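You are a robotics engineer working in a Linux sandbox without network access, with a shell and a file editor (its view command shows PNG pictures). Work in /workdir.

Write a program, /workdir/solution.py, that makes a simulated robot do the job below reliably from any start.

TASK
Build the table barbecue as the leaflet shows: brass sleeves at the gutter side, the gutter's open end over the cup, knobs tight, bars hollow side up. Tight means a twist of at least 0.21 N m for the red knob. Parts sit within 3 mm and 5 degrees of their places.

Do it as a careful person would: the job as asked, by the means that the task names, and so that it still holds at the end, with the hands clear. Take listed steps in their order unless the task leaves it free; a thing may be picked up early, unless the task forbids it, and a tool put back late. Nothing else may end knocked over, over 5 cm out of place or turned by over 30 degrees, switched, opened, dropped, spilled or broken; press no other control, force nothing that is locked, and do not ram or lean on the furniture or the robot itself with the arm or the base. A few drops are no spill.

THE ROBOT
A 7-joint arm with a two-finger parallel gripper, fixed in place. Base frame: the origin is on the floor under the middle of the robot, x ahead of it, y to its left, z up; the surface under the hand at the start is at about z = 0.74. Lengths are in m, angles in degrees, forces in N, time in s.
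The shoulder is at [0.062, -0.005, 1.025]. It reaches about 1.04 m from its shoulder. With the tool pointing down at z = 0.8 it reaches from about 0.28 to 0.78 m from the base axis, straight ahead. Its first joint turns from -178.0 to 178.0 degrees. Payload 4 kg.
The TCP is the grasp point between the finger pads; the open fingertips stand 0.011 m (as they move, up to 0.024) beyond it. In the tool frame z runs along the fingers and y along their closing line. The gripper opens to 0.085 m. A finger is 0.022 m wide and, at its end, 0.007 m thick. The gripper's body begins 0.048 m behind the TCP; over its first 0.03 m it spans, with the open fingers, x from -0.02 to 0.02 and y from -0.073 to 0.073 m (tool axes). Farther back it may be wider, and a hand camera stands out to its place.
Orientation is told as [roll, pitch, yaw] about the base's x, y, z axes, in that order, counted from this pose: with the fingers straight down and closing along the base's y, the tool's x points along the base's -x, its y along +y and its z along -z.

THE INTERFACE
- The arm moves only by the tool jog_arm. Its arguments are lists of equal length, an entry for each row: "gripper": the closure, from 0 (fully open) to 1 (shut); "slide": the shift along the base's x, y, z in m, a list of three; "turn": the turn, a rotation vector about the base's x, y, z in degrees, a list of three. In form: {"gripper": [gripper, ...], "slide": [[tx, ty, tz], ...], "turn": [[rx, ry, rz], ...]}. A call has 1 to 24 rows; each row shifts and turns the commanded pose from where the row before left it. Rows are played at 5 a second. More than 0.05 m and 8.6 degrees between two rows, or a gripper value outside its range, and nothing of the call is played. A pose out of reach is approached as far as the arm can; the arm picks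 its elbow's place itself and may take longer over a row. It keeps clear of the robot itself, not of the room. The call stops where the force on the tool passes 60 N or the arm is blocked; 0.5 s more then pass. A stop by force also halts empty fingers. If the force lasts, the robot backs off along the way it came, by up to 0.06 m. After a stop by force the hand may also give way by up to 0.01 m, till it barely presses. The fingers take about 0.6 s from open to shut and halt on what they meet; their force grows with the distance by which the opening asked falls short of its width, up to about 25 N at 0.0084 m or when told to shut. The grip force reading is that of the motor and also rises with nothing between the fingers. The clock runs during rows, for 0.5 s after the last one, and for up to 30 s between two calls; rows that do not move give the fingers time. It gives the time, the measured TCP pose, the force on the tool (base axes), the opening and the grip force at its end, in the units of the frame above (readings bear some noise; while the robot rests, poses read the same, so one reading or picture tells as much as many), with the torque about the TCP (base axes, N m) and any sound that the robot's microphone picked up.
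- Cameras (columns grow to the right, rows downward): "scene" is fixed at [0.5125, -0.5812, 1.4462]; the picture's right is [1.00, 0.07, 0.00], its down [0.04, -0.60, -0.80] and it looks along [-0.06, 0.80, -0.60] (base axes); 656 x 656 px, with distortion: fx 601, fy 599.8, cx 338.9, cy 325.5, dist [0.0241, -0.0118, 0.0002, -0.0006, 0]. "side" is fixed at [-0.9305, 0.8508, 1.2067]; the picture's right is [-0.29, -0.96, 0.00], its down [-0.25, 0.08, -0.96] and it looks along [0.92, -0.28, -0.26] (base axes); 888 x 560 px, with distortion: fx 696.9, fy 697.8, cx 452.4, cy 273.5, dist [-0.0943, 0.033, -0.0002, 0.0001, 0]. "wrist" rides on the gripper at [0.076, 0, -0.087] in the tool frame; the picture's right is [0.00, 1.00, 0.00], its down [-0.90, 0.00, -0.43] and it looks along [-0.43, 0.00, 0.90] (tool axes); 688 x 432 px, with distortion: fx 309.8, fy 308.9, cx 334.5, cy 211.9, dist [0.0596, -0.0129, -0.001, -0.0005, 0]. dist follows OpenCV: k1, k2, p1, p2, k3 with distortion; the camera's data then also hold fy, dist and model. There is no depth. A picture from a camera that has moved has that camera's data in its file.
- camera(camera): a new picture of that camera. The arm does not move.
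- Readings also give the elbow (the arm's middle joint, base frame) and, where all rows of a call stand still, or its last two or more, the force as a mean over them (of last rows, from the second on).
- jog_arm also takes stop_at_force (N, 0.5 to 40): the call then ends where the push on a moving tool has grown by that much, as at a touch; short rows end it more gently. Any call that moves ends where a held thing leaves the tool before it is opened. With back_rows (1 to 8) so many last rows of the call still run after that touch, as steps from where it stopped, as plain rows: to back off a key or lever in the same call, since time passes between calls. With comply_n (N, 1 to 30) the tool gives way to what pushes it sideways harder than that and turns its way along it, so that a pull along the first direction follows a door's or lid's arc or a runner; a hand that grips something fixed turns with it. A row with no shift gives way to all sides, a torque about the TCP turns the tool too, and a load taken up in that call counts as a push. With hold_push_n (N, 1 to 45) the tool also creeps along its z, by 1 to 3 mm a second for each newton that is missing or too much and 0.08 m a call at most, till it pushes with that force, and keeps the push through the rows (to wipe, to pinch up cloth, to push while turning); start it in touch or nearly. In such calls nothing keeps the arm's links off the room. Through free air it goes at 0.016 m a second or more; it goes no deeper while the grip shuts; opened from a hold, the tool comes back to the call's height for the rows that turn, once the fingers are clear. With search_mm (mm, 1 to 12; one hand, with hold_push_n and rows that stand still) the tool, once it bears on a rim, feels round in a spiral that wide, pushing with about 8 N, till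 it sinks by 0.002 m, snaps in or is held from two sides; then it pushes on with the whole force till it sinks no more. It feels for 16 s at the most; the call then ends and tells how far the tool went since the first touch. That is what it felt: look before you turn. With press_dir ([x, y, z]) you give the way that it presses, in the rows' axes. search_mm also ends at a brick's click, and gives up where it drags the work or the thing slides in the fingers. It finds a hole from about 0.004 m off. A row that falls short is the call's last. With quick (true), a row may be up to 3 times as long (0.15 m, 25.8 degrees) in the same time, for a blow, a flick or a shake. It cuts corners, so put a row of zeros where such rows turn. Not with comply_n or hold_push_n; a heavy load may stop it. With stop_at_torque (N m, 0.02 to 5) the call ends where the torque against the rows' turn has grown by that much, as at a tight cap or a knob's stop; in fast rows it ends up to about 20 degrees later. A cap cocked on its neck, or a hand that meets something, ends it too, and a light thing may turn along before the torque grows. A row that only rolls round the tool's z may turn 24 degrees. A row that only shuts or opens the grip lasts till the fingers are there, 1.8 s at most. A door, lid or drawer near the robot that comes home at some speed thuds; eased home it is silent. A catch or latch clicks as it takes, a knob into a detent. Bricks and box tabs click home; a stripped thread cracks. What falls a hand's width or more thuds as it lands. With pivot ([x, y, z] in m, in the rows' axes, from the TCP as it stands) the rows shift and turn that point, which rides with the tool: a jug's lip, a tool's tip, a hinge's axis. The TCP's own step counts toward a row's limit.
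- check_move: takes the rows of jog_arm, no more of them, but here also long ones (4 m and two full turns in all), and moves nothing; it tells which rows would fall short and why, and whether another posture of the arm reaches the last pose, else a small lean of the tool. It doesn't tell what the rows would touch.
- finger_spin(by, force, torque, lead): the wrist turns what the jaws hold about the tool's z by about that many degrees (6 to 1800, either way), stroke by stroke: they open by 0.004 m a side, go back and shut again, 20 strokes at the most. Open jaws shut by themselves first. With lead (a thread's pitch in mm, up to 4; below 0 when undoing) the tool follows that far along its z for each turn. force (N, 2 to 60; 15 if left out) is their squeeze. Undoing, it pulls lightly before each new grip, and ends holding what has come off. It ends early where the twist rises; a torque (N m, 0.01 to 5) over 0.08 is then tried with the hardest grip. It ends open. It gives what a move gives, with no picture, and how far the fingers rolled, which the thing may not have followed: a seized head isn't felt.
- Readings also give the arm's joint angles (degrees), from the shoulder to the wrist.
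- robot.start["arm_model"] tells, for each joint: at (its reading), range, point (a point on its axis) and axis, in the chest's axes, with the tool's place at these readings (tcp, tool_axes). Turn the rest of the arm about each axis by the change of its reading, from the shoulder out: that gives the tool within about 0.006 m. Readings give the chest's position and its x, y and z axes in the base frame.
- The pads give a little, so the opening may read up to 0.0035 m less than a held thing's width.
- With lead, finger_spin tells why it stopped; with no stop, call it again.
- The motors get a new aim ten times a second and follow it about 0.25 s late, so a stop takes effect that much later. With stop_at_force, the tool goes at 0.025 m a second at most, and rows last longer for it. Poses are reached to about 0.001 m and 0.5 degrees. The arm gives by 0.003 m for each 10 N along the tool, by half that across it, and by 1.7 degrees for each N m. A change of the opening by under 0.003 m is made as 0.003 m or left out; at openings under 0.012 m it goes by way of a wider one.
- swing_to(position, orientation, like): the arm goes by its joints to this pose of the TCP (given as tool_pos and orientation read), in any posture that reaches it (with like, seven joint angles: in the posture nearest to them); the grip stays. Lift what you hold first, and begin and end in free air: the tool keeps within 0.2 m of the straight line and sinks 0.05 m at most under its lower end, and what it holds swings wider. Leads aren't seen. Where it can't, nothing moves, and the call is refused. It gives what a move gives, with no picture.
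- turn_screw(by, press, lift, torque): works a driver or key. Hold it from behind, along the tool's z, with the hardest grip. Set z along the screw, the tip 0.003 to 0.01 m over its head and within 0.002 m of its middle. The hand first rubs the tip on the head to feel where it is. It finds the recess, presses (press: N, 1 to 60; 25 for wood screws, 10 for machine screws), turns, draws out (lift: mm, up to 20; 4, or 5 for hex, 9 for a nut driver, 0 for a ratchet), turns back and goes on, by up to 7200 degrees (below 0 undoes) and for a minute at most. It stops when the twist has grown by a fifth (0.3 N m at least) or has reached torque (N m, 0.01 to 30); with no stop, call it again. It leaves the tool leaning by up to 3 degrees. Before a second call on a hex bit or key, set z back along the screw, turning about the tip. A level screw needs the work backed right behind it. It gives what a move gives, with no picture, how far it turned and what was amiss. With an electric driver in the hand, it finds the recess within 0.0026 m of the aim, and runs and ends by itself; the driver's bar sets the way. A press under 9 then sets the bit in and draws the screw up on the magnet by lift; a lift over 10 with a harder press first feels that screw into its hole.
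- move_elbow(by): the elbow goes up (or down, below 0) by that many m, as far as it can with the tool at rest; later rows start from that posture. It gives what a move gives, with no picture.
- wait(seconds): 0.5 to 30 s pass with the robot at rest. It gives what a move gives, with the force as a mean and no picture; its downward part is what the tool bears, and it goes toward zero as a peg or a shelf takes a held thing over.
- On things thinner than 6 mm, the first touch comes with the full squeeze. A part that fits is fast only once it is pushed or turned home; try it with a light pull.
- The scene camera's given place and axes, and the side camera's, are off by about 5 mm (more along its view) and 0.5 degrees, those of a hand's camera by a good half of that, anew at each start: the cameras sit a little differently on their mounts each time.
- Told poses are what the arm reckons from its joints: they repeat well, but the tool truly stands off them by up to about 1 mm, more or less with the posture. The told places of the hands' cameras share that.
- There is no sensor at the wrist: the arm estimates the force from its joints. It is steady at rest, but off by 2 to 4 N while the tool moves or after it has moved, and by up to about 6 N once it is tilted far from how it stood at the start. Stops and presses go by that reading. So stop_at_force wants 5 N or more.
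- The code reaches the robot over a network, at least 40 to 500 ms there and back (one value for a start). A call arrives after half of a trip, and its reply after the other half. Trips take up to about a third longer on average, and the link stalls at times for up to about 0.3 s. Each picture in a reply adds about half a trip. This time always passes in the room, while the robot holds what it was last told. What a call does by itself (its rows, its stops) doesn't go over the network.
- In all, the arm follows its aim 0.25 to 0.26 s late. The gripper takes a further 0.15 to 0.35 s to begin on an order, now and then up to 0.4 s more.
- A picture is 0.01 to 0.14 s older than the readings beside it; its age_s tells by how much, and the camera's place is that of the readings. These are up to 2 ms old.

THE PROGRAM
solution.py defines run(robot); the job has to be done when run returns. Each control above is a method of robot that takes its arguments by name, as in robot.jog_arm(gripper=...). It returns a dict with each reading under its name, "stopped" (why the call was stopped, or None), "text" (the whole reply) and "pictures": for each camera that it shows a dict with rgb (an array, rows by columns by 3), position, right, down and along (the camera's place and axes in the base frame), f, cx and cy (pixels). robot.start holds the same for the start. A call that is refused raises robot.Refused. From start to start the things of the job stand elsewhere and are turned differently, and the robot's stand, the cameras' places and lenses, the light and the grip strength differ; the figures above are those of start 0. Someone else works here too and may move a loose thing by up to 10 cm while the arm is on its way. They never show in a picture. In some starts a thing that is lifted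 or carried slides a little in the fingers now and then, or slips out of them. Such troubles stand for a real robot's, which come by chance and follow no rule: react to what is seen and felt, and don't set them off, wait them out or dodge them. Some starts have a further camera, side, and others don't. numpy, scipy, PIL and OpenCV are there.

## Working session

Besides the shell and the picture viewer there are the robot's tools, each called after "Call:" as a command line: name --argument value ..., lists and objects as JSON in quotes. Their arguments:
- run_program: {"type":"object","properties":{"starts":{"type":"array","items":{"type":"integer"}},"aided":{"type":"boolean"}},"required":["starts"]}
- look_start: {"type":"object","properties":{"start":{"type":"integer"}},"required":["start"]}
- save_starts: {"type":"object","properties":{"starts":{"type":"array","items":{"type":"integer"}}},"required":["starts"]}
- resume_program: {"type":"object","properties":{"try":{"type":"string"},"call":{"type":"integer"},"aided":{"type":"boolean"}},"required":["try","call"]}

Start 0 reads:
time: 0.0
tool_pos: [0.3747, 0.2275, 1.003]
orientation: [0.0, 0.0, 0.0]
force: [0.0, 0.0, 0.0]
ft_torque: [0.0, 0.0, 0.0]
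gripper_width: 0.0852
gripper_force: 0.0
joint angles: [16.6, 15.3, -24.3, 98.6, 6.7, 67.6, 137.3]
elbow: [0.1651, 0.025, 1.4311]
chest position: [-0.0001, -0.0001, 1.0248]
chest axes: [[1.0, 0.0002, 0.0], [-0.0002, 1.0, 0.0], [0.0, 0.0, 1.0]]
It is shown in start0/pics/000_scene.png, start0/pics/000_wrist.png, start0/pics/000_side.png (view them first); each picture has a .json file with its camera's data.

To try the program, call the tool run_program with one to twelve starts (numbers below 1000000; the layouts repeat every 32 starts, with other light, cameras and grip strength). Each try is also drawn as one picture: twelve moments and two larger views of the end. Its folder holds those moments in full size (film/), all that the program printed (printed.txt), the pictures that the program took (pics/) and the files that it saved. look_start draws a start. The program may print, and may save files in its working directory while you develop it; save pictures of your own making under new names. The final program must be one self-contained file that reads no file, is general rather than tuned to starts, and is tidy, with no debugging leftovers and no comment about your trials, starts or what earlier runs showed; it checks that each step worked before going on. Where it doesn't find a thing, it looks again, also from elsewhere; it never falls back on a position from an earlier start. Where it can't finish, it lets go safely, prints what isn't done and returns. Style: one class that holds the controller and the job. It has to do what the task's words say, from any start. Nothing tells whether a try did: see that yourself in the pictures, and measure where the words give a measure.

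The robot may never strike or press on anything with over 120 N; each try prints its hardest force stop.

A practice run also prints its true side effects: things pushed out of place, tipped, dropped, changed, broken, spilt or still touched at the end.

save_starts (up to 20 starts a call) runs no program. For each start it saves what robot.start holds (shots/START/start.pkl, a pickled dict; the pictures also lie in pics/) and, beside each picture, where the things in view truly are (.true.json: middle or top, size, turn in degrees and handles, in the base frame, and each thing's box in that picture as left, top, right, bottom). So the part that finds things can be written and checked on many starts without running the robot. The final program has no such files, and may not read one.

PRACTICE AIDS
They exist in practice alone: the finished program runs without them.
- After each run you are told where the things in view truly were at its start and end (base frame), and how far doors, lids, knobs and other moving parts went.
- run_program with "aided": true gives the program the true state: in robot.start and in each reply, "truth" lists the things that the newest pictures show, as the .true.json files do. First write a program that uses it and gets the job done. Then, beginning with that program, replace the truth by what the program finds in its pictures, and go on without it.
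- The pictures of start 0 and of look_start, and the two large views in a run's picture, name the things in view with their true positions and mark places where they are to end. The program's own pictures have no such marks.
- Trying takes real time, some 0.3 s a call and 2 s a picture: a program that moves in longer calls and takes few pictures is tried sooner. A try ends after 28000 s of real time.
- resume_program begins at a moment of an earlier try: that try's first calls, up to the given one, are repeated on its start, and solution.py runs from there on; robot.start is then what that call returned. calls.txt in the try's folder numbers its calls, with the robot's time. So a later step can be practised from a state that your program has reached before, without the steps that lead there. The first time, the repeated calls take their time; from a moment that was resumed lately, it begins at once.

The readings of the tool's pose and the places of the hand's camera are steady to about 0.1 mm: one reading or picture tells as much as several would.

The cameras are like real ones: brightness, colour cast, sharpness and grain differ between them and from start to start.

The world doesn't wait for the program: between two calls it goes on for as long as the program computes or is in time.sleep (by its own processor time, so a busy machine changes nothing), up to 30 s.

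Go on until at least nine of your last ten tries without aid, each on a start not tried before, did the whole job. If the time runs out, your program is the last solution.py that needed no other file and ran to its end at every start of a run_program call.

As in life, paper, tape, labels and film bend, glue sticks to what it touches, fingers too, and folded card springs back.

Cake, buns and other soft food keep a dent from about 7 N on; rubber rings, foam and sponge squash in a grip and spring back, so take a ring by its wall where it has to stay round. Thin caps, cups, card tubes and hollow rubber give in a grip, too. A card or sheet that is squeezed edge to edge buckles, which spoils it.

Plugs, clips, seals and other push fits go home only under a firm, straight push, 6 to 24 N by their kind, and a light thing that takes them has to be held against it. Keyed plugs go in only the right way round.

```bash
cd /workdir; ls -laR . | head -50; cat start0/pics/*.json; nproc; free -g; python3 -c "import numpy, scipy, cv2, PIL; print(numpy.__version__, scipy.__version__, cv2.__version__, PIL.__version__)"; python3 --version
```

```text
.:
total 16
drwxr-xr-x  4 agent agent 4096 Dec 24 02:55 .
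drwxr-xr-x 22 root  root  4096 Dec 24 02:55 ..
drwxr-xr-x  2 agent agent 4096 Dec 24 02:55 pics
drwxr-xr-x  3 agent agent 4096 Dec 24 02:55 start0

./pics:
total 8
drwxr-xr-x 2 agent agent 4096 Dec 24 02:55 .
drwxr-xr-x 4 agent agent 4096 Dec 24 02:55 ..

./start0:
total 12
drwxr-xr-x 3 agent agent 4096 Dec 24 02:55 .
drwxr-xr-x 4 agent agent 4096 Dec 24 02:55 ..
drwxr-xr-x 2 agent agent 4096 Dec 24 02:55 pics

./start0/pics:
total 1672
drwxr-xr-x 2 agent agent   4096 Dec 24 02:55 .
drwxr-xr-x 3 agent agent   4096 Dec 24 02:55 ..
-rw-r--r-- 1 agent agent    276 Jan  1  1970 000_scene.json
-rw-r--r-- 1 agent agent 592622 Jan  1  1970 000_scene.png
-rw-r--r-- 1 agent agent    276 Jan  1  1970 000_side.json
-rw-r--r-- 1 agent agent 678469 Jan  1  1970 000_side.png
-rw-r--r-- 1 agent agent    273 Jan  1  1970 000_wrist.json
-rw-r--r-- 1 agent agent 417123 Jan  1  1970 000_wrist.png
{"position": [0.5125, -0.5812, 1.4462], "right": [0.9973, 0.0731, 0.0], "down": [0.0439, -0.5991, -0.7994], "along": [-0.0584, 0.7973, -0.6007], "f": 601.0, "cx": 338.9, "cy": 325.5, "fy": 599.8, "dist": [0.0241, -0.0118, 0.0002, -0.0006, 0], "model": "radial", "age_s": 0.08}{"position": [-0.9305, 0.8508, 1.2067], "right": [-0.287, -0.9579, 0.0], "down": [-0.253, 0.0758, -0.9645], "along": [0.9239, -0.2768, -0.2641], "f": 696.9, "cx": 452.4, "cy": 273.5, "fy": 697.8, "dist": [-0.0943, 0.033, -0.0002, 0.0001, 0], "model": "radial", "age_s": 0.103}{"position": [0.2991, 0.228, 1.0895], "right": [-0.0006, 1.0, 0.0003], "down": [0.9025, 0.0004, 0.4306], "along": [0.4306, 0.0006, -0.9025], "f": 309.8, "cx": 334.5, "cy": 211.9, "fy": 308.9, "dist": [0.0596, -0.0129, -0.001, -0.0005, 0], "model": "radial", "age_s": 0.075}2
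               total        used        free      shared  buff/cache   available
Mem:               3           0           3           0           0           3
Swap:              0           0           0
2.3.5 1.16.1 4.12.0 12.3.0
Python 3.13.15
```

View /workdir/start0/pics/000_scene.png

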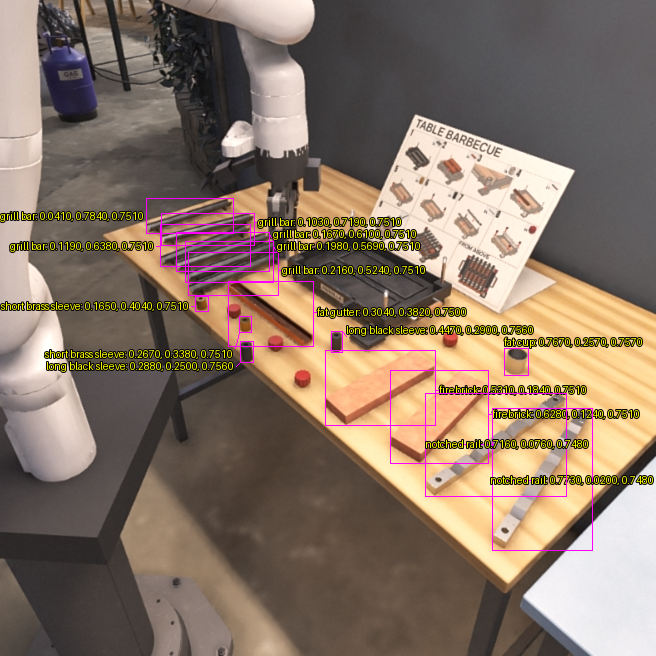

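View /workdir/start0/pics/000_wrist.png

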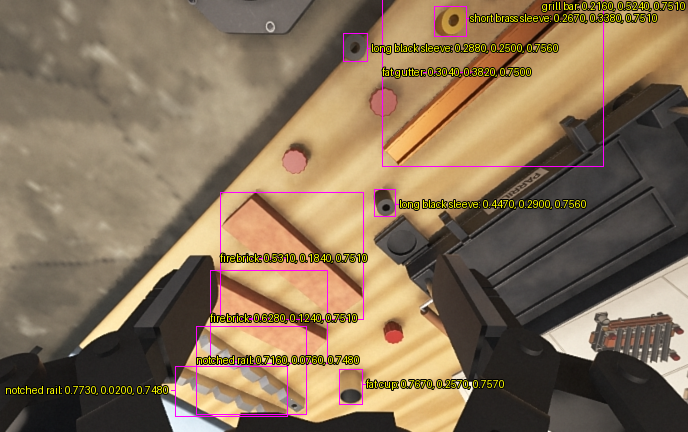

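View /workdir/start0/pics/000_side.png

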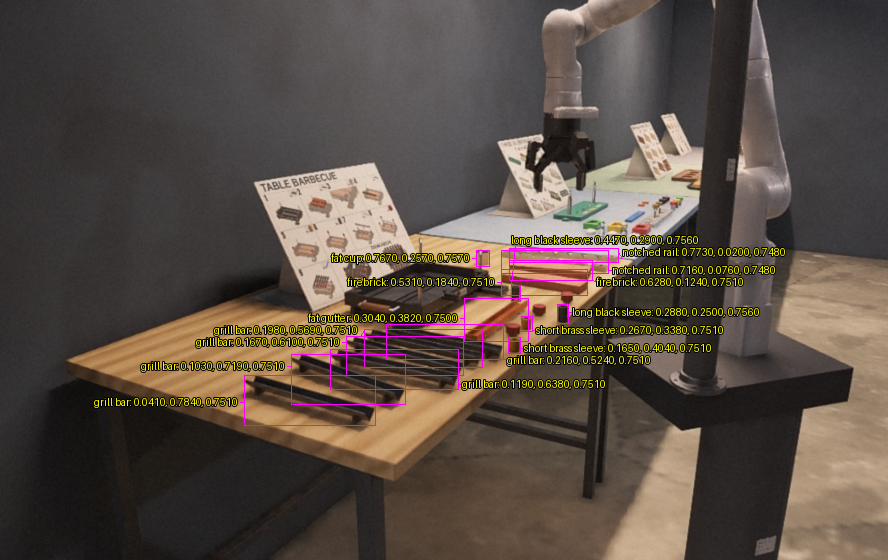

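Call:
save_starts --starts '[0,1,2,3,4,5,6,7,8,9,10,11,12,13,14,15,16,17,18,19]'

```text
shots/0: start.pkl, pics/000_scene.true.json, pics/000_wrist.true.json, pics/000_side.true.json
shots/1: start.pkl, pics/000_scene.true.json, pics/000_wrist.true.json, pics/000_side.true.json
shots/2: start.pkl, pics/000_scene.true.json, pics/000_wrist.true.json, pics/000_side.true.json
shots/3: start.pkl, pics/000_scene.true.json, pics/000_wrist.true.json, pics/000_side.true.json
shots/4: start.pkl, pics/000_scene.true.json, pics/000_wrist.true.json, pics/000_side.true.json
shots/5: start.pkl, pics/000_scene.true.json, pics/000_wrist.true.json, pics/000_side.true.json
shots/6: start.pkl, pics/000_scene.true.json, pics/000_wrist.true.json, pics/000_side.true.json
shots/7: start.pkl, pics/000_scene.true.json, pics/000_wrist.true.json, pics/000_side.true.json
shots/8: start.pkl, pics/000_scene.true.json, pics/000_wrist.true.json, pics/000_side.true.json
shots/9: start.pkl, pics/000_scene.true.json, pics/000_wrist.true.json, pics/000_side.true.json
shots/10: start.pkl, pics/000_scene.true.json, pics/000_wrist.true.json, pics/000_side.true.json
shots/11: start.pkl, pics/000_scene.true.json, pics/000_wrist.true.json, pics/000_side.true.json
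shots/12: start.pkl, pics/000_scene.true.json, pics/000_wrist.true.json, pics/000_side.true.json
shots/13: start.pkl, pics/000_scene.true.json, pics/000_wrist.true.json, pics/000_side.true.json
shots/14: start.pkl, pics/000_scene.true.json, pics/000_wrist.true.json, pics/000_side.true.json
shots/15: start.pkl, pics/000_scene.true.json, pics/000_wrist.true.json, pics/000_side.true.json
shots/16: start.pkl, pics/000_scene.true.json, pics/000_wrist.true.json, pics/000_side.true.json
shots/17: start.pkl, pics/000_scene.true.json, pics/000_wrist.true.json, pics/000_side.true.json
shots/18: start.pkl, pics/000_scene.true.json, pics/000_wrist.true.json, pics/000_side.true.json
shots/19: start.pkl, pics/000_scene.true.json, pics/000_wrist.true.json, pics/000_side.true.json
```

```bash
cd /workdir; ls -R shots/0; for c in scene wrist; do python3 -c "
import json
d=json.load(open('shots/0/pics/000_$c.true.json'))
print(type(d))
if isinstance(d,list):
  for e in d: print(e)
else:
  for k,v in d.items():
    if isinstance(v,list):
      print(k)
      for e in v: print('  ',e)
    else: print(k,v)
"; done; python3 -c "
import pickle
d=pickle.load(open('shots/0/start.pkl','rb'))
for k,v in d.items():
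  if k!='pictures': print(k,':',v)
for k,v in d['pictures'].items(): print(k,{a:(b if a!='rgb' else b.shape) for a,b in v.items()})
"
```

```text
shots/0:
pics
start.pkl

shots/0/pics:
000_scene.json
000_scene.png
000_scene.true.json
000_side.json
000_side.png
000_side.true.json
000_wrist.json
000_wrist.png
000_wrist.true.json
<class 'dict'>
time_s 0.0
things
   {'name': 'firebrick', 'centre': [0.531, 0.184, 0.751], 'size': [0.2, 0.055, 0.022], 'yaw': 42.0, 'tilt': 0, 'foot_top_z': [0.74, 0.762], 'box': [325, 350, 435, 425]}
   {'name': 'firebrick', 'centre': [0.628, 0.124, 0.751], 'size': [0.2, 0.055, 0.022], 'yaw': 54.0, 'tilt': 0, 'foot_top_z': [0.74, 0.762], 'box': [390, 370, 488, 463]}
   {'name': 'fat cup', 'centre': [0.767, 0.257, 0.757], 'size': [0.035, 0.035, 0.034], 'yaw': 20.0, 'tilt': 0, 'foot_top_z': [0.74, 0.774], 'box': [504, 348, 528, 375]}
   {'name': 'fat gutter', 'centre': [0.304, 0.382, 0.75], 'size': [0.25, 0.026, 0.02], 'yaw': -45.0, 'tilt': 0, 'foot_top_z': [0.74, 0.76], 'box': [228, 281, 313, 346]}
   {'name': 'notched rail', 'centre': [0.773, 0.02, 0.748], 'size': [0.3, 0.018, 0.016], 'yaw': -125.0, 'tilt': 0, 'foot_top_z': [0.74, 0.756], 'box': [492, 408, 592, 550]}
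   {'name': 'short brass sleeve', 'centre': [0.165, 0.404, 0.751], 'size': [0.021, 0.021, 0.022], 'yaw': 41.0, 'tilt': 0, 'foot_top_z': [0.74, 0.762], 'box': [195, 296, 208, 311]}
   {'name': 'short brass sleeve', 'centre': [0.267, 0.338, 0.751], 'size': [0.021, 0.021, 0.022], 'yaw': 5.0, 'tilt': 0, 'foot_top_z': [0.74, 0.762], 'box': [239, 316, 251, 332]}
   {'name': 'notched rail', 'centre': [0.716, 0.076, 0.748], 'size': [0.3, 0.018, 0.016], 'yaw': 42.0, 'tilt': 0, 'foot_top_z': [0.74, 0.756], 'box': [425, 393, 566, 496]}
   {'name': 'long black sleeve', 'centre': [0.288, 0.25, 0.756], 'size': [0.021, 0.021, 0.032], 'yaw': -8.0, 'tilt': 0, 'foot_top_z': [0.74, 0.772], 'box': [240, 341, 253, 362]}
   {'name': 'long black sleeve', 'centre': [0.447, 0.29, 0.756], 'size': [0.021, 0.021, 0.032], 'yaw': -81.0, 'tilt': 0, 'foot_top_z': [0.74, 0.772], 'box': [331, 331, 342, 352]}
   {'name': 'grill bar', 'centre': [0.216, 0.524, 0.751], 'size': [0.024, 0.23, 0.022], 'yaw': -45.0, 'tilt': 0, 'foot_top_z': [0.74, 0.762], 'box': [188, 252, 278, 295]}
   {'name': 'grill bar', 'centre': [0.198, 0.569, 0.751], 'size': [0.024, 0.23, 0.022], 'yaw': -46.0, 'tilt': 0, 'foot_top_z': [0.74, 0.762], 'box': [185, 241, 273, 282]}
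   {'name': 'grill bar', 'centre': [0.167, 0.61, 0.751], 'size': [0.024, 0.23, 0.022], 'yaw': -48.0, 'tilt': 0, 'foot_top_z': [0.74, 0.762], 'box': [176, 232, 269, 271]}
   {'name': 'grill bar', 'centre': [0.119, 0.638, 0.751], 'size': [0.024, 0.23, 0.022], 'yaw': -43.0, 'tilt': 0, 'foot_top_z': [0.74, 0.762], 'box': [160, 224, 250, 266]}
   {'name': 'grill bar', 'centre': [0.103, 0.719, 0.751], 'size': [0.024, 0.23, 0.022], 'yaw': -53.0, 'tilt': 0, 'foot_top_z': [0.74, 0.762], 'box': [161, 213, 254, 245]}
   {'name': 'grill bar', 'centre': [0.041, 0.784, 0.751], 'size': [0.024, 0.23, 0.022], 'yaw': 134.0, 'tilt': 0, 'foot_top_z': [0.74, 0.762], 'box': [146, 198, 233, 233]}
<class 'dict'>
time_s 0.0
things
   {'name': 'firebrick', 'centre': [0.531, 0.184, 0.751], 'size': [0.2, 0.055, 0.022], 'yaw': 42.0, 'tilt': 0, 'foot_top_z': [0.74, 0.762], 'box': [220, 192, 363, 319]}
   {'name': 'firebrick', 'centre': [0.628, 0.124, 0.751], 'size': [0.2, 0.055, 0.022], 'yaw': 54.0, 'tilt': 0, 'foot_top_z': [0.74, 0.762], 'box': [210, 270, 327, 363]}
   {'name': 'fat cup', 'centre': [0.767, 0.257, 0.757], 'size': [0.035, 0.035, 0.034], 'yaw': 20.0, 'tilt': 0, 'foot_top_z': [0.74, 0.774], 'box': [339, 369, 362, 404]}
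   {'name': 'fat gutter', 'centre': [0.304, 0.382, 0.75], 'size': [0.25, 0.026, 0.02], 'yaw': -45.0, 'tilt': 0, 'foot_top_z': [0.74, 0.76], 'box': [382, -16, 603, 166]}
   {'name': 'notched rail', 'centre': [0.773, 0.02, 0.748], 'size': [0.3, 0.018, 0.016], 'yaw': -125.0, 'tilt': 0, 'foot_top_z': [0.74, 0.756], 'box': [175, 366, 287, 416]}
   {'name': 'short brass sleeve', 'centre': [0.165, 0.404, 0.751], 'size': [0.021, 0.021, 0.022], 'yaw': 41.0, 'tilt': 0, 'foot_top_z': [0.74, 0.762]}
   {'name': 'short brass sleeve', 'centre': [0.267, 0.338, 0.751], 'size': [0.021, 0.021, 0.022], 'yaw': 5.0, 'tilt': 0, 'foot_top_z': [0.74, 0.762], 'box': [434, 6, 466, 36]}
   {'name': 'notched rail', 'centre': [0.716, 0.076, 0.748], 'size': [0.3, 0.018, 0.016], 'yaw': 42.0, 'tilt': 0, 'foot_top_z': [0.74, 0.756], 'box': [196, 326, 306, 414]}
   {'name': 'long black sleeve', 'centre': [0.288, 0.25, 0.756], 'size': [0.021, 0.021, 0.032], 'yaw': -8.0, 'tilt': 0, 'foot_top_z': [0.74, 0.772], 'box': [343, 33, 367, 61]}
   {'name': 'long black sleeve', 'centre': [0.447, 0.29, 0.756], 'size': [0.021, 0.021, 0.032], 'yaw': -81.0, 'tilt': 0, 'foot_top_z': [0.74, 0.772], 'box': [374, 189, 395, 216]}
   {'name': 'grill bar', 'centre': [0.216, 0.524, 0.751], 'size': [0.024, 0.23, 0.022], 'yaw': -45.0, 'tilt': 0, 'foot_top_z': [0.74, 0.762], 'box': [691, -19, 701, 3]}
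   {'name': 'grill bar', 'centre': [0.198, 0.569, 0.751], 'size': [0.024, 0.23, 0.022], 'yaw': -46.0, 'tilt': 0, 'foot_top_z': [0.74, 0.762]}
   {'name': 'grill bar', 'centre': [0.167, 0.61, 0.751], 'size': [0.024, 0.23, 0.022], 'yaw': -48.0, 'tilt': 0, 'foot_top_z': [0.74, 0.762]}
   {'name': 'grill bar', 'centre': [0.119, 0.638, 0.751], 'size': [0.024, 0.23, 0.022], 'yaw': -43.0, 'tilt': 0, 'foot_top_z': [0.74, 0.762]}
   {'name': 'grill bar', 'centre': [0.103, 0.719, 0.751], 'size': [0.024, 0.23, 0.022], 'yaw': -53.0, 'tilt': 0, 'foot_top_z': [0.74, 0.762]}
   {'name': 'grill bar', 'centre': [0.041, 0.784, 0.751], 'size': [0.024, 0.23, 0.022], 'yaw': 134.0, 'tilt': 0, 'foot_top_z': [0.74, 0.762]}
stopped : None
text : time: 0.0
tool_pos: [0.3747, 0.2275, 1.003]
orientation: [0.0, 0.0, 0.0]
force: [0.0, 0.0, 0.0]
ft_torque: [0.0, 0.0, 0.0]
gripper_width: 0.0852
gripper_force: 0.0
joint angles: [16.6, 15.3, -24.3, 98.6, 6.7, 67.6, 137.3]
elbow: [0.1651, 0.025, 1.4311]
chest position: [-0.0001, -0.0001, 1.0248]
chest axes: [[1.0, 0.0002, 0.0], [-0.0002, 1.0, 0.0], [0.0, 0.0, 1.0]]
time : 0.0
tool_pos : [0.3747, 0.2275, 1.003]
orientation : [0.0, 0.0, 0.0]
force : [0.0, 0.0, 0.0]
ft_torque : [0.0, 0.0, 0.0]
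gripper_width : 0.0852
gripper_force : 0.0
joint angles : [16.6, 15.3, -24.3, 98.6, 6.7, 67.6, 137.3]
elbow : [0.1651, 0.025, 1.4311]
chest position : [-0.0001, -0.0001, 1.0248]
chest axes : [[1.0, 0.0002, 0.0], [-0.0002, 1.0, 0.0], [0.0, 0.0, 1.0]]
arm_model : {'at': [16.59, 15.26, -24.32, 98.58, 6.74, 67.6, 137.29], 'range': [[-175.0, 175.0], [-126.0, 126.0], [-175.0, 175.0], [2.0, 145.0], [-175.0, 175.0], [-117.0, 117.0], [-175.0, 175.0]], 'point': [[0.06, 0.0, -0.1284], [0.0615, -0.0052, 0.0], [0.1164, 0.0045, 0.203], [0.1654, 0.0252, 0.4066], [0.3029, 0.1608, 0.3279], [0.3747, 0.2273, 0.2875], [0.3746, 0.2275, 0.1201]], 'axis': [[0.0, 0.0, 1.0], [-0.2855, 0.9584, 0.0], [-0.2522, -0.0751, -0.9648], [-0.6409, 0.7599, 0.1084], [-0.6793, -0.6272, 0.381], [-0.6784, 0.7347, -0.0002], [-0.0001, 0.0001, 1.0]], 'slides': [False, False, False, False, False, False, False], 'tcp': [0.3746, 0.2274, -0.022], 'tool_axes': [[-1.0, -0.0002, -0.0001], [-0.0002, 1.0, -0.0001], [0.0001, -0.0001, -1.0]]}
scene {'position': array([ 0.5125, -0.5812,  1.4462]), 'right': array([0.9973, 0.0731, 0.    ]), 'down': array([ 0.0439, -0.5991, -0.7994]), 'along': array([-0.0584,  0.7973, -0.6007]), 'f': 601.0, 'cx': 338.9, 'cy': 325.5, 'fy': 599.8, 'dist': array([ 0.0241, -0.0118,  0.0002, -0.0006,  0.    ]), 'model': 'radial', 'age_s': 0.08, 'rgb': (656, 656, 3)}
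wrist {'position': array([0.2991, 0.228 , 1.0895]), 'right': array([-6.e-04,  1.e+00,  3.e-04]), 'down': array([9.025e-01, 4.000e-04, 4.306e-01]), 'along': array([ 4.306e-01,  6.000e-04, -9.025e-01]), 'f': 309.8, 'cx': 334.5, 'cy': 211.9, 'fy': 308.9, 'dist': array([ 0.0596, -0.0129, -0.001 , -0.0005,  0.    ]), 'model': 'radial', 'age_s': 0.075, 'rgb': (432, 688, 3)}
side {'position': array([-0.9305,  0.8508,  1.2067]), 'right': array([-0.287 , -0.9579,  0.    ]), 'down': array([-0.253 ,  0.0758, -0.9645]), 'along': array([ 0.9239, -0.2768, -0.2641]), 'f': 696.9, 'cx': 452.4, 'cy': 273.5, 'fy': 697.8, 'dist': array([-0.0943,  0.033 , -0.0002,  0.0001,  0.    ]), 'model': 'radial', 'age_s': 0.103, 'rgb': (560, 888, 3)}
```

Call:
save_starts --starts '[20,21,22,23,24,25,26,27,28,29,30,31]'

```text
shots/20: start.pkl, pics/000_scene.true.json, pics/000_wrist.true.json, pics/000_side.true.json
shots/21: start.pkl, pics/000_scene.true.json, pics/000_wrist.true.json, pics/000_side.true.json
shots/22: start.pkl, pics/000_scene.true.json, pics/000_wrist.true.json, pics/000_side.true.json
shots/23: start.pkl, pics/000_scene.true.json, pics/000_wrist.true.json, pics/000_side.true.json
shots/24: start.pkl, pics/000_scene.true.json, pics/000_wrist.true.json, pics/000_side.true.json
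shots/25: start.pkl, pics/000_scene.true.json, pics/000_wrist.true.json, pics/000_side.true.json
shots/26: start.pkl, pics/000_scene.true.json, pics/000_wrist.true.json, pics/000_side.true.json
shots/27: start.pkl, pics/000_scene.true.json, pics/000_wrist.true.json, pics/000_side.true.json
shots/28: start.pkl, pics/000_scene.true.json, pics/000_wrist.true.json, pics/000_side.true.json
shots/29: start.pkl, pics/000_scene.true.json, pics/000_wrist.true.json, pics/000_side.true.json
shots/30: start.pkl, pics/000_scene.true.json, pics/000_wrist.true.json, pics/000_side.true.json
shots/31: start.pkl, pics/000_scene.true.json, pics/000_wrist.true.json, pics/000_side.true.json
```

```bash
cd /workdir; mkdir -p dev v; cat > dev/mont.py <<'E'
import cv2, sys, numpy as np
def mont(files, out, cols, scale=1.0, crop=None):
    ims=[]
    for f in files:
        im=cv2.imread(f) if isinstance(f,str) else f
        if crop: im=im[crop[1]:crop[3],crop[0]:crop[2]]
        im=cv2.resize(im,None,fx=scale,fy=scale,interpolation=cv2.INTER_AREA if scale<1 else cv2.INTER_CUBIC)
        ims.append(im)
    h=max(i.shape[0] for i in ims); w=max(i.shape[1] for i in ims)
    rows=(len(ims)+cols-1)//cols
    M=np.zeros((rows*h,cols*w,3),np.uint8)
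    for k,i in enumerate(ims):
        M[(k//cols)*h:(k//cols)*h+i.shape[0],(k%cols)*w:(k%cols)*w+i.shape[1]]=i
    cv2.imwrite(out,M)
E
python3 -c "
import sys; sys.path.insert(0,'dev')
from mont import *
mont([f'shots/{i}/pics/000_scene.png' for i in range(0,16)],'v/a.png',4,0.7)
mont([f'shots/0/pics/000_scene.png'],'v/b.png',1,2)
"
```

```text
(no output)
```

View /workdir/v/a.png

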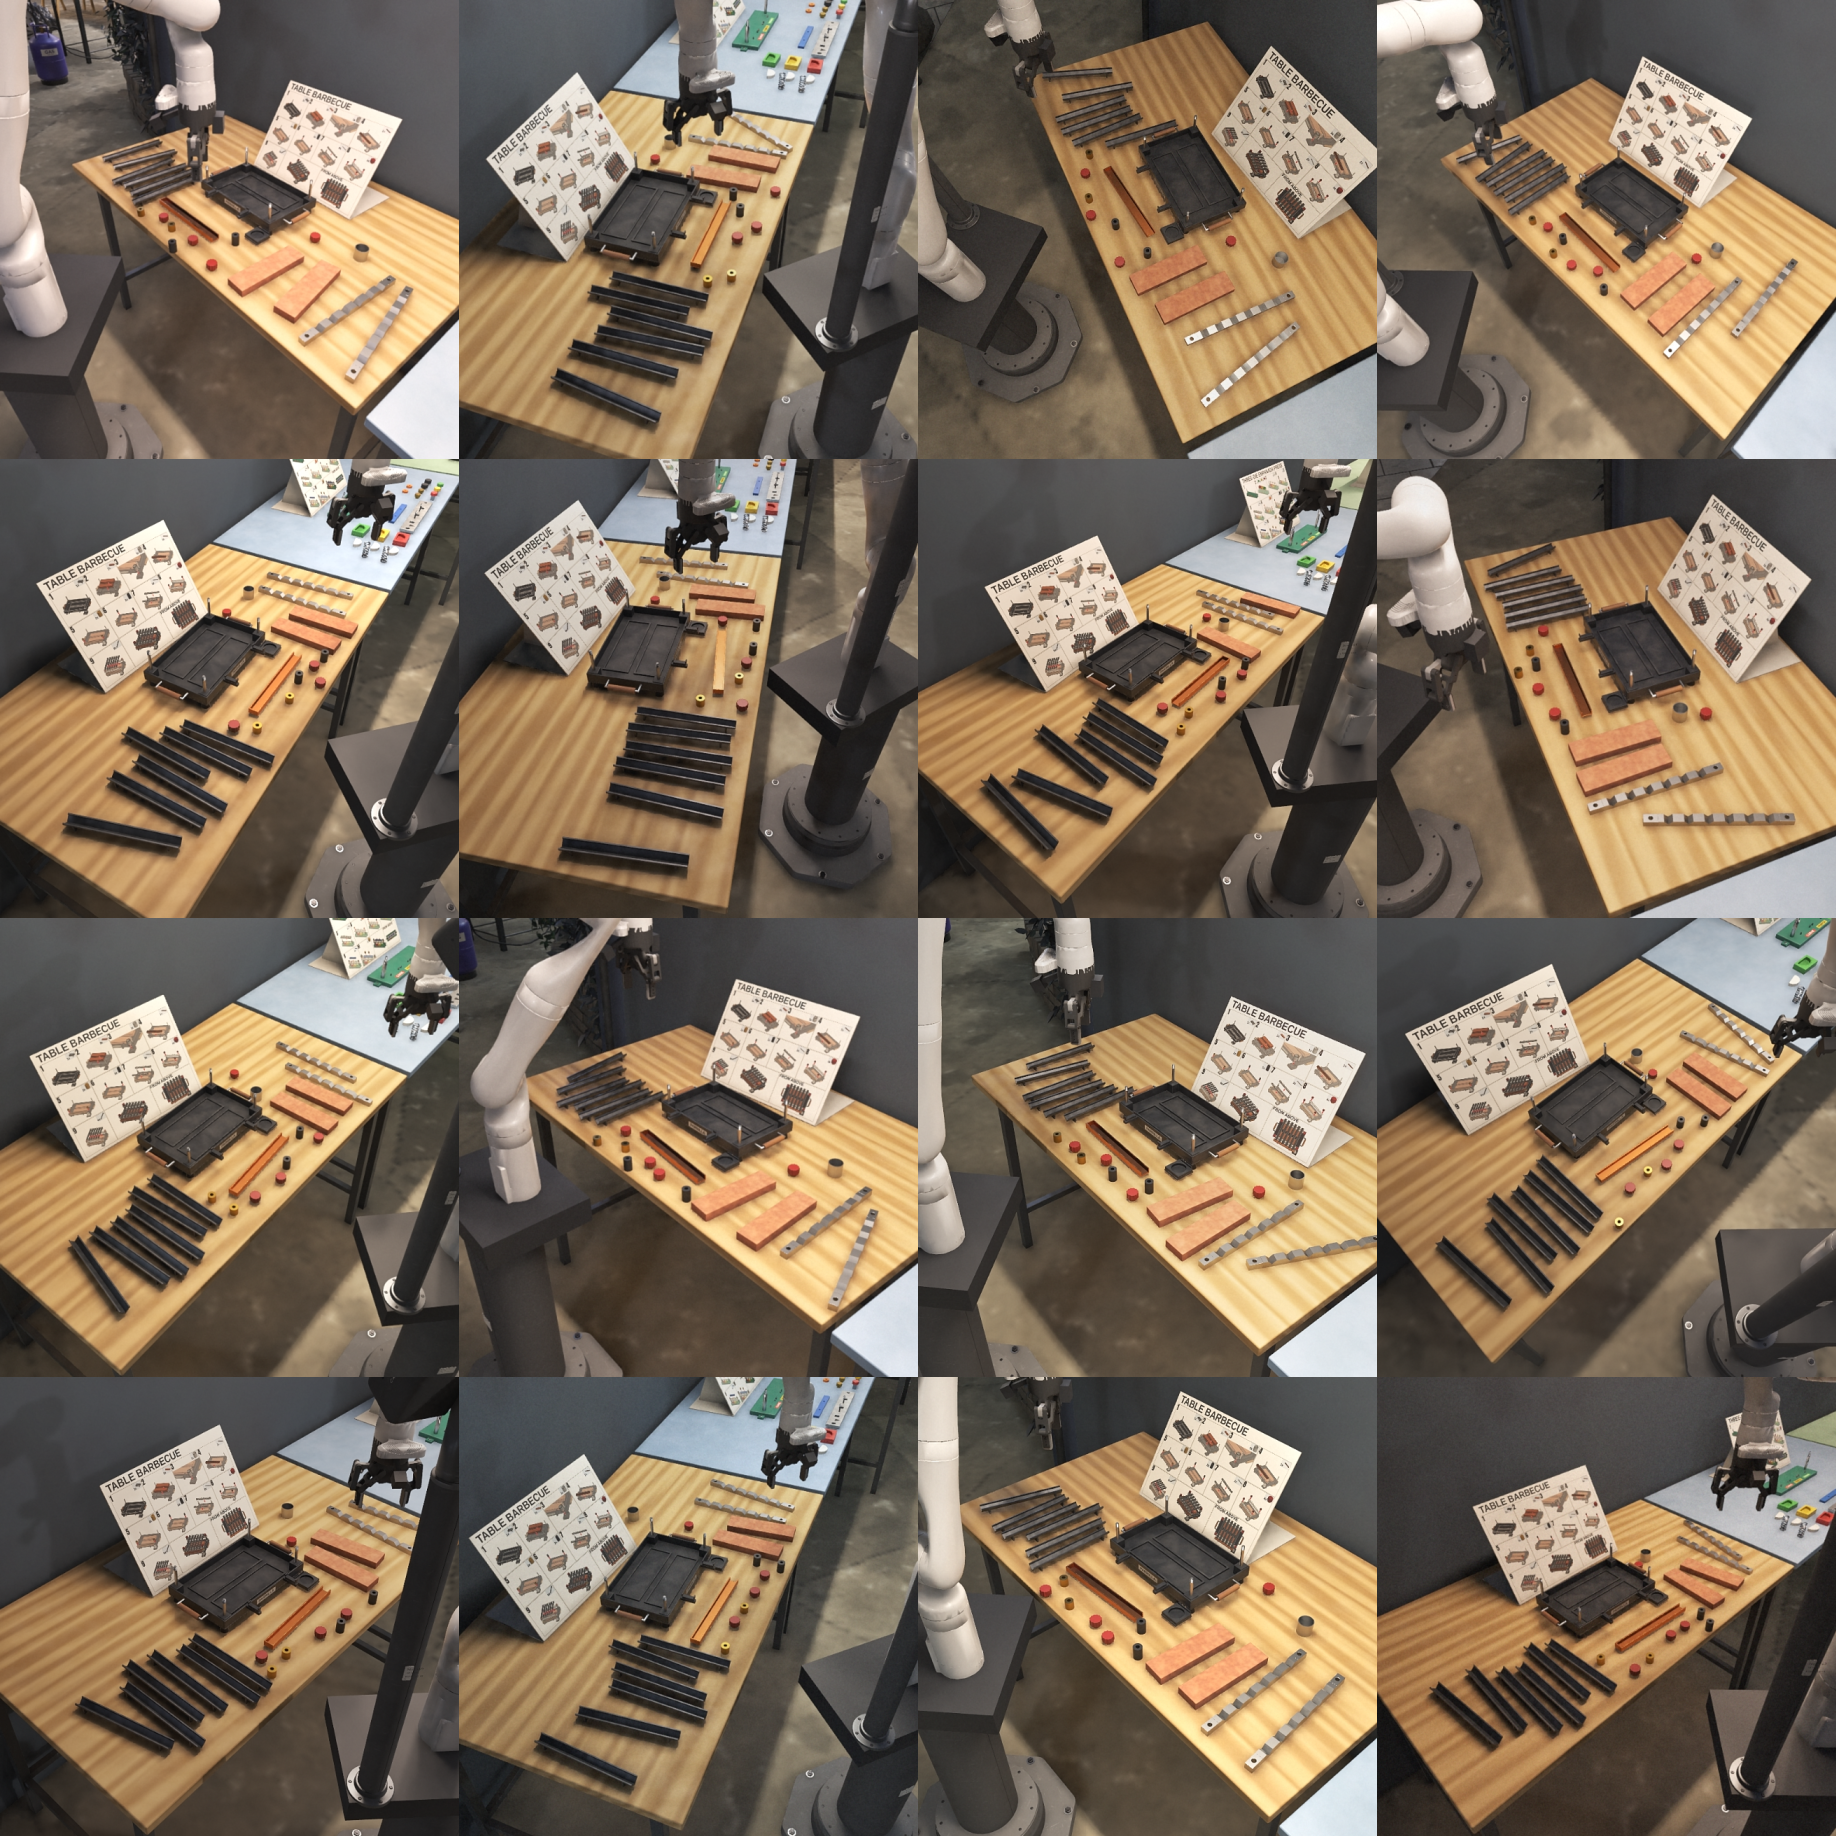

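View /workdir/v/b.png

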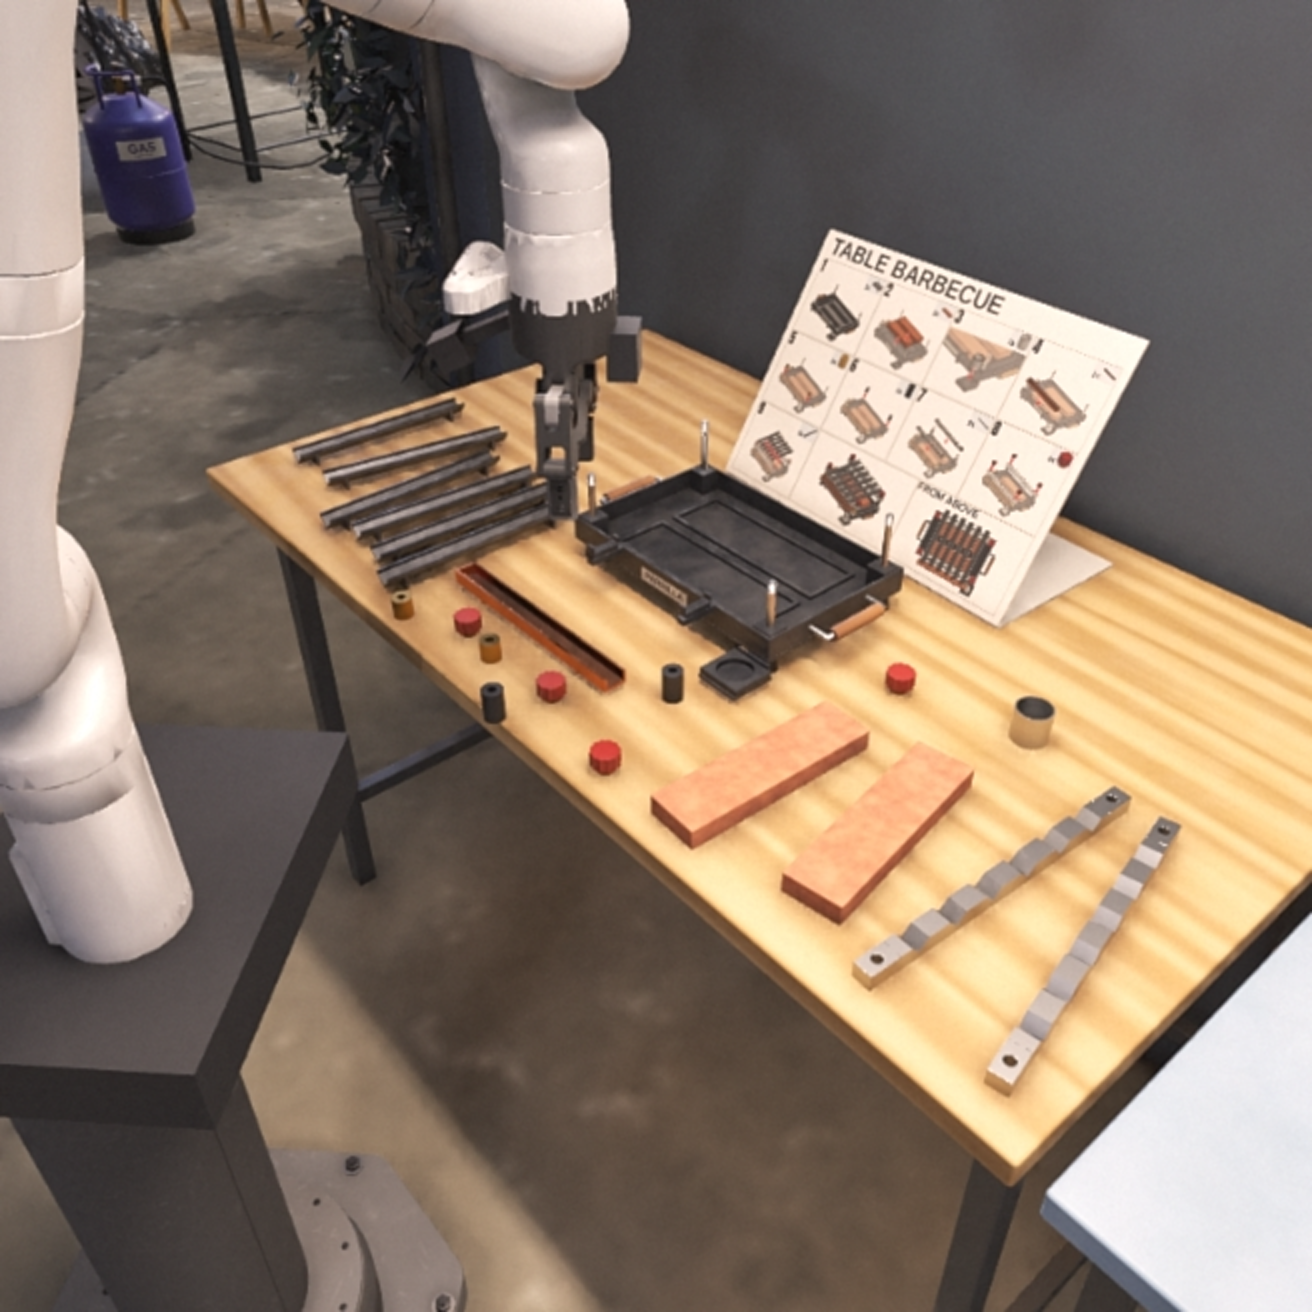

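```bash
cd /workdir; cat > dev/tab.py <<'E'
import json,pickle,numpy as np,collections
import matplotlib
E
python3 -c "import matplotlib; print(matplotlib.__version__)"; python3 -c "import sklearn"; python3 -c "import torch"; python3 -c "import mujoco"; python3 -c "import numba"; which gcc g++; pip list 2>/dev/null | head -40
python3 - <<'E'
import json,pickle,numpy as np,collections
names=collections.Counter()
for s in range(32):
    d=pickle.load(open(f'shots/{s}/start.pkl','rb'))
    th={}
    for c in d['pictures']:
        for t in json.load(open(f'shots/{s}/pics/000_{c}.true.json'))['things']:
            th[(t['name'],tuple(t['centre']))]=t
    for t in th.values(): names[(t['name'],tuple(t['size']),t['tilt'],tuple(t['foot_top_z']))]+=1
    g=[t for t in th.values() if t['name']=='fat gutter'][0]
    r=[np.hypot(t['centre'][0]-.062,t['centre'][1]) for t in th.values()]
    print(s,len(th),d['tool_pos'],d['orientation'],d['chest position'],np.round(d['pictures']['scene']['position'],2),list(d['pictures']),g['centre'],g['yaw'],round(min(r),2),round(max(r),2), d['pictures']['wrist']['f'], d['pictures']['wrist']['rgb'].shape,d['pictures']['scene']['rgb'].shape)
for k,v in names.items(): print(k,v)
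E
```

```text
0 16 [0.3747, 0.2275, 1.003] [0.0, 0.0, 0.0] [-0.0001, -0.0001, 1.0248] [ 0.51 -0.58  1.45] ['scene', 'wrist', 'side'] [0.304, 0.382, 0.75] -45.0 0.34 0.78 309.8 (432, 688, 3) (656, 656, 3)
1 16 [0.3106, 0.3126, 1.0641] [0.0, 0.0, 0.0] [-0.0001, 0.0001, 1.0249] [-0.66  0.79  1.75] ['scene', 'wrist', 'side'] [0.337, 0.262, 0.75] -45.0 0.31 0.71 309.8 (432, 688, 3) (656, 656, 3)
2 16 [0.0934, 0.4756, 1.0111] [0.0, 0.0, 0.1] [-0.0, -0.0, 1.0249] [ 0.63 -0.18  1.78] ['scene', 'wrist', 'side'] [0.354, 0.371, 0.75] -39.0 0.39 0.81 309.8 (432, 688, 3) (656, 656, 3)
3 16 [0.2643, 0.3761, 1.0512] [0.0, 0.0, 0.0] [0.0, -0.0001, 1.0249] [ 0.56 -0.35  1.71] ['scene', 'wrist', 'side'] [0.479, 0.315, 0.75] -48.0 0.42 0.91 309.8 (432, 688, 3) (656, 656, 3)
4 16 [0.4543, 0.0726, 1.0793] [0.1, -0.1, -0.1] [-0.0, -0.0, 1.0248] [-0.43  0.58  1.54] ['scene', 'wrist', 'side'] [0.368, 0.271, 0.75] -45.0 0.35 0.76 309.8 (432, 688, 3) (656, 656, 3)
5 16 [0.2944, 0.3532, 1.0233] [0.1, 0.0, 0.0] [-0.0, -0.0001, 1.0249] [-0.49  0.87  1.54] ['scene', 'wrist', 'side'] [0.254, 0.307, 0.75] -38.0 0.27 0.77 309.8 (432, 688, 3) (656, 656, 3)
6 16 [0.4598, 0.0159, 1.0895] [0.0, -0.1, 0.0] [-0.0001, 0.0001, 1.0247] [-0.62  0.54  1.48] ['scene', 'wrist', 'side'] [0.282, 0.299, 0.75] 135.0 0.32 0.76 309.8 (432, 688, 3) (656, 656, 3)
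7 16 [0.4579, -0.0411, 1.0897] [-0.1, 0.0, -0.1] [-0.0, -0.0, 1.0247] [ 0.96 -0.6   1.8 ] ['scene', 'wrist', 'side'] [0.447, 0.346, 0.75] -48.0 0.41 0.83 309.8 (432, 688, 3) (656, 656, 3)
8 16 [0.4441, 0.057, 1.0718] [0.0, -0.1, 0.0] [-0.0002, -0.0001, 1.0246] [-0.67  0.59  1.82] ['scene', 'wrist', 'side'] [0.355, 0.422, 0.75] -41.0 0.45 0.82 309.8 (432, 688, 3) (656, 656, 3)
9 16 [0.4566, 0.0554, 1.1072] [0.0, 0.0, -0.1] [0.0001, -0.0, 1.0249] [-0.37 -1.13  1.61] ['scene', 'wrist', 'side'] [0.398, -0.126, 0.75] -95.0 0.24 0.75 309.8 (432, 688, 3) (656, 656, 3)
10 16 [0.3132, 0.318, 1.0902] [-0.1, 0.0, 0.1] [0.0, 0.0001, 1.0249] [ 0.62 -0.88  1.71] ['scene', 'wrist', 'side'] [0.374, 0.349, 0.75] -47.0 0.38 0.8 309.8 (432, 688, 3) (656, 656, 3)
11 16 [0.4556, 0.0634, 1.0411] [0.0, 0.1, 0.1] [0.0, -0.0001, 1.0247] [-0.22  0.47  1.74] ['scene', 'wrist', 'side'] [0.376, 0.412, 0.75] -52.0 0.46 0.79 309.8 (432, 688, 3) (656, 656, 3)
12 16 [0.423, 0.0926, 1.0634] [0.0, -0.1, 0.1] [-0.0002, 0.0001, 1.0249] [-0.68  0.46  1.78] ['scene', 'wrist', 'side'] [0.405, 0.247, 0.75] -41.0 0.34 0.82 309.8 (432, 688, 3) (656, 656, 3)
13 16 [0.5385, 0.0734, 0.9976] [0.0, 0.0, 0.0] [-0.0001, 0.0, 1.0248] [-0.54  0.79  1.79] ['scene', 'wrist', 'side'] [0.405, 0.329, 0.75] -48.0 0.41 0.9 309.8 (432, 688, 3) (656, 656, 3)
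14 16 [0.2031, 0.4124, 1.0588] [0.0, 0.0, 0.0] [-0.0001, 0.0001, 1.0249] [ 0.56 -0.85  1.74] ['scene', 'wrist', 'side'] [0.326, 0.238, 0.75] -41.0 0.27 0.74 309.8 (432, 688, 3) (656, 656, 3)
15 16 [0.455, 0.1453, 1.0721] [0.1, -0.1, 0.0] [-0.0001, 0.0001, 1.025] [-0.49  0.44  1.54] ['scene', 'wrist', 'side'] [0.372, 0.34, 0.75] -48.0 0.36 0.79 309.8 (432, 688, 3) (656, 656, 3)
16 16 [0.3744, 0.2656, 1.0666] [-0.1, 0.1, 0.0] [-0.0, 0.0001, 1.0248] [-0.65  0.83  1.68] ['scene', 'wrist', 'side'] [0.406, 0.394, 0.75] -43.0 0.47 0.79 309.8 (432, 688, 3) (656, 656, 3)
17 16 [0.4299, 0.1081, 1.1074] [0.0, 0.0, -0.1] [0.0, 0.0002, 1.0247] [-0.38  0.69  1.94] ['scene', 'wrist', 'side'] [0.436, 0.28, 0.75] -40.0 0.39 0.8 309.8 (432, 688, 3) (656, 656, 3)
18 16 [0.5352, 0.0912, 1.013] [0.0, 0.0, 0.1] [-0.0001, -0.0001, 1.0247] [-0.41  0.7   1.51] ['scene', 'wrist', 'side'] [0.4, 0.323, 0.75] -50.0 0.4 0.8 309.8 (432, 688, 3) (656, 656, 3)
19 16 [0.3087, 0.2965, 1.0848] [0.0, 0.0, 0.1] [0.0001, -0.0001, 1.0247] [-0.46  0.71  1.55] ['scene', 'wrist', 'side'] [0.34, 0.387, 0.75] -47.0 0.38 0.79 309.8 (432, 688, 3) (656, 656, 3)
20 16 [0.536, 0.0931, 1.0034] [0.0, -0.1, 0.1] [0.0, 0.0001, 1.0247] [-0.46  0.61  1.93] ['scene', 'wrist', 'side'] [0.352, 0.366, 0.75] -45.0 0.4 0.77 309.8 (432, 688, 3) (656, 656, 3)
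21 16 [0.4833, 0.2484, 1.0253] [0.0, 0.0, 0.0] [0.0001, -0.0001, 1.0247] [-0.44  0.66  1.53] ['scene', 'wrist', 'side'] [0.372, 0.259, 0.75] -46.0 0.35 0.81 309.8 (432, 688, 3) (656, 656, 3)
22 16 [0.4586, -0.0353, 1.0982] [0.0, 0.0, 0.0] [-0.0, 0.0, 1.0249] [-0.66  0.57  1.59] ['scene', 'wrist', 'side'] [0.373, 0.318, 0.75] -42.0 0.37 0.86 309.8 (432, 688, 3) (656, 656, 3)
23 16 [0.438, 0.1389, 1.0783] [0.2, 0.0, -0.2] [0.0001, -0.0, 1.0249] [-0.28  0.43  1.69] ['scene', 'wrist', 'side'] [0.354, 0.221, 0.75] -37.0 0.29 0.73 309.8 (432, 688, 3) (656, 656, 3)
24 16 [0.2486, 0.3865, 1.0205] [0.0, 0.0, 0.0] [0.0001, 0.0, 1.0249] [ 0.8  -0.44  2.06] ['scene', 'wrist', 'side'] [0.43, 0.29, 0.75] -38.0 0.38 0.83 309.8 (432, 688, 3) (656, 656, 3)
25 16 [0.3497, 0.2985, 1.0001] [0.0, 0.0, 0.0] [-0.0, -0.0, 1.0247] [ 0.36 -0.35  1.7 ] ['scene', 'wrist', 'side'] [0.361, 0.33, 0.75] -45.0 0.39 0.83 309.8 (432, 688, 3) (656, 656, 3)
26 16 [0.4741, 0.0754, 1.0746] [-0.1, 0.0, 0.0] [0.0001, -0.0, 1.0249] [-0.38  0.63  1.42] ['scene', 'wrist', 'side'] [0.428, 0.379, 0.75] -42.0 0.47 0.83 309.8 (432, 688, 3) (656, 656, 3)
27 16 [0.4601, 0.0006, 1.0638] [0.0, -0.1, 0.0] [0.0, 0.0, 1.0249] [ 0.65 -0.72  1.62] ['scene', 'wrist', 'side'] [0.411, 0.204, 0.75] -47.0 0.31 0.84 309.8 (432, 688, 3) (656, 656, 3)
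28 16 [0.357, 0.2888, 1.0873] [0.0, 0.1, 0.0] [-0.0001, 0.0001, 1.025] [ 0.75 -0.42  1.7 ] ['scene', 'wrist', 'side'] [0.402, 0.243, 0.75] -44.0 0.37 0.73 309.8 (432, 688, 3) (656, 656, 3)
29 16 [0.0073, 0.3763, 1.1026] [0.0, 0.0, 0.0] [-0.0, 0.0001, 1.0249] [-0.39  0.86  1.56] ['scene', 'wrist', 'side'] [0.274, 0.376, 0.75] 135.0 0.32 0.73 309.8 (432, 688, 3) (656, 656, 3)
30 16 [0.4464, -0.1086, 1.0348] [0.1, 0.2, 0.0] [0.0001, -0.0001, 1.0247] [-0.38  0.42  1.71] ['scene', 'wrist', 'side'] [0.379, 0.214, 0.75] -47.0 0.28 0.7 309.8 (432, 688, 3) (656, 656, 3)
31 16 [0.3689, 0.2737, 1.0323] [0.0, 0.0, 0.1] [0.0001, -0.0001, 1.0247] [ 0.72 -0.6   1.95] ['scene', 'wrist', 'side'] [0.466, 0.334, 0.75] -48.0 0.43 0.82 309.8 (432, 688, 3) (656, 656, 3)
('firebrick', (0.2, 0.055, 0.022), 0, (0.74, 0.762)) 64
('fat cup', (0.035, 0.035, 0.034), 0, (0.74, 0.774)) 32
('fat gutter', (0.25, 0.026, 0.02), 0, (0.74, 0.76)) 32
('notched rail', (0.3, 0.018, 0.016), 0, (0.74, 0.756)) 64
('short brass sleeve', (0.021, 0.021, 0.022), 0, (0.74, 0.762)) 64
('long black sleeve', (0.021, 0.021, 0.032), 0, (0.74, 0.772)) 64
('grill bar', (0.024, 0.23, 0.022), 0, (0.74, 0.762)) 192Traceback (most recent call last):
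  File "<string>", line 1, in <module>
    import matplotlib; print(matplotlib.__version__)
    ^^^^^^^^^^^^^^^^^
ModuleNotFoundError: No module named 'matplotlib'
Traceback (most recent call last):
  File "<string>", line 1, in <module>
    import sklearn
ModuleNotFoundError: No module named 'sklearn'
Traceback (most recent call last):
  File "<string>", line 1, in <module>
    import torch
ModuleNotFoundError: No module named 'torch'
Traceback (most recent call last):
  File "<string>", line 1, in <module>
    import numba
ModuleNotFoundError: No module named 'numba'
which: no gcc in (/usr/local/sbin:/usr/local/bin:/usr/sbin:/usr/bin:/sbin:/bin)
which: no g++ in (/usr/local/sbin:/usr/local/bin:/usr/sbin:/usr/bin:/sbin:/bin)
```

Call:
look_start --start 5

```text
time: 0.0
tool_pos: [0.2944, 0.3532, 1.0233]
orientation: [0.1, 0.0, 0.0]
force: [0.0, 0.0, 0.0]
ft_torque: [0.0, 0.0, 0.0]
gripper_width: 0.0852
gripper_force: 0.0
joint angles: [55.1, 17.2, -1.5, 90.3, 0.5, 72.5, 123.3]
elbow: [0.1352, 0.099, 1.4269]
chest position: [-0.0, -0.0001, 1.0249]
chest axes: [[1.0, 0.0002, 0.0], [-0.0002, 1.0, 0.0], [0.0, 0.0, 1.0]]
pictures: runs/003_start5/pics/000_scene.png, runs/003_start5/pics/000_wrist.png, runs/003_start5/pics/000_side.png
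```

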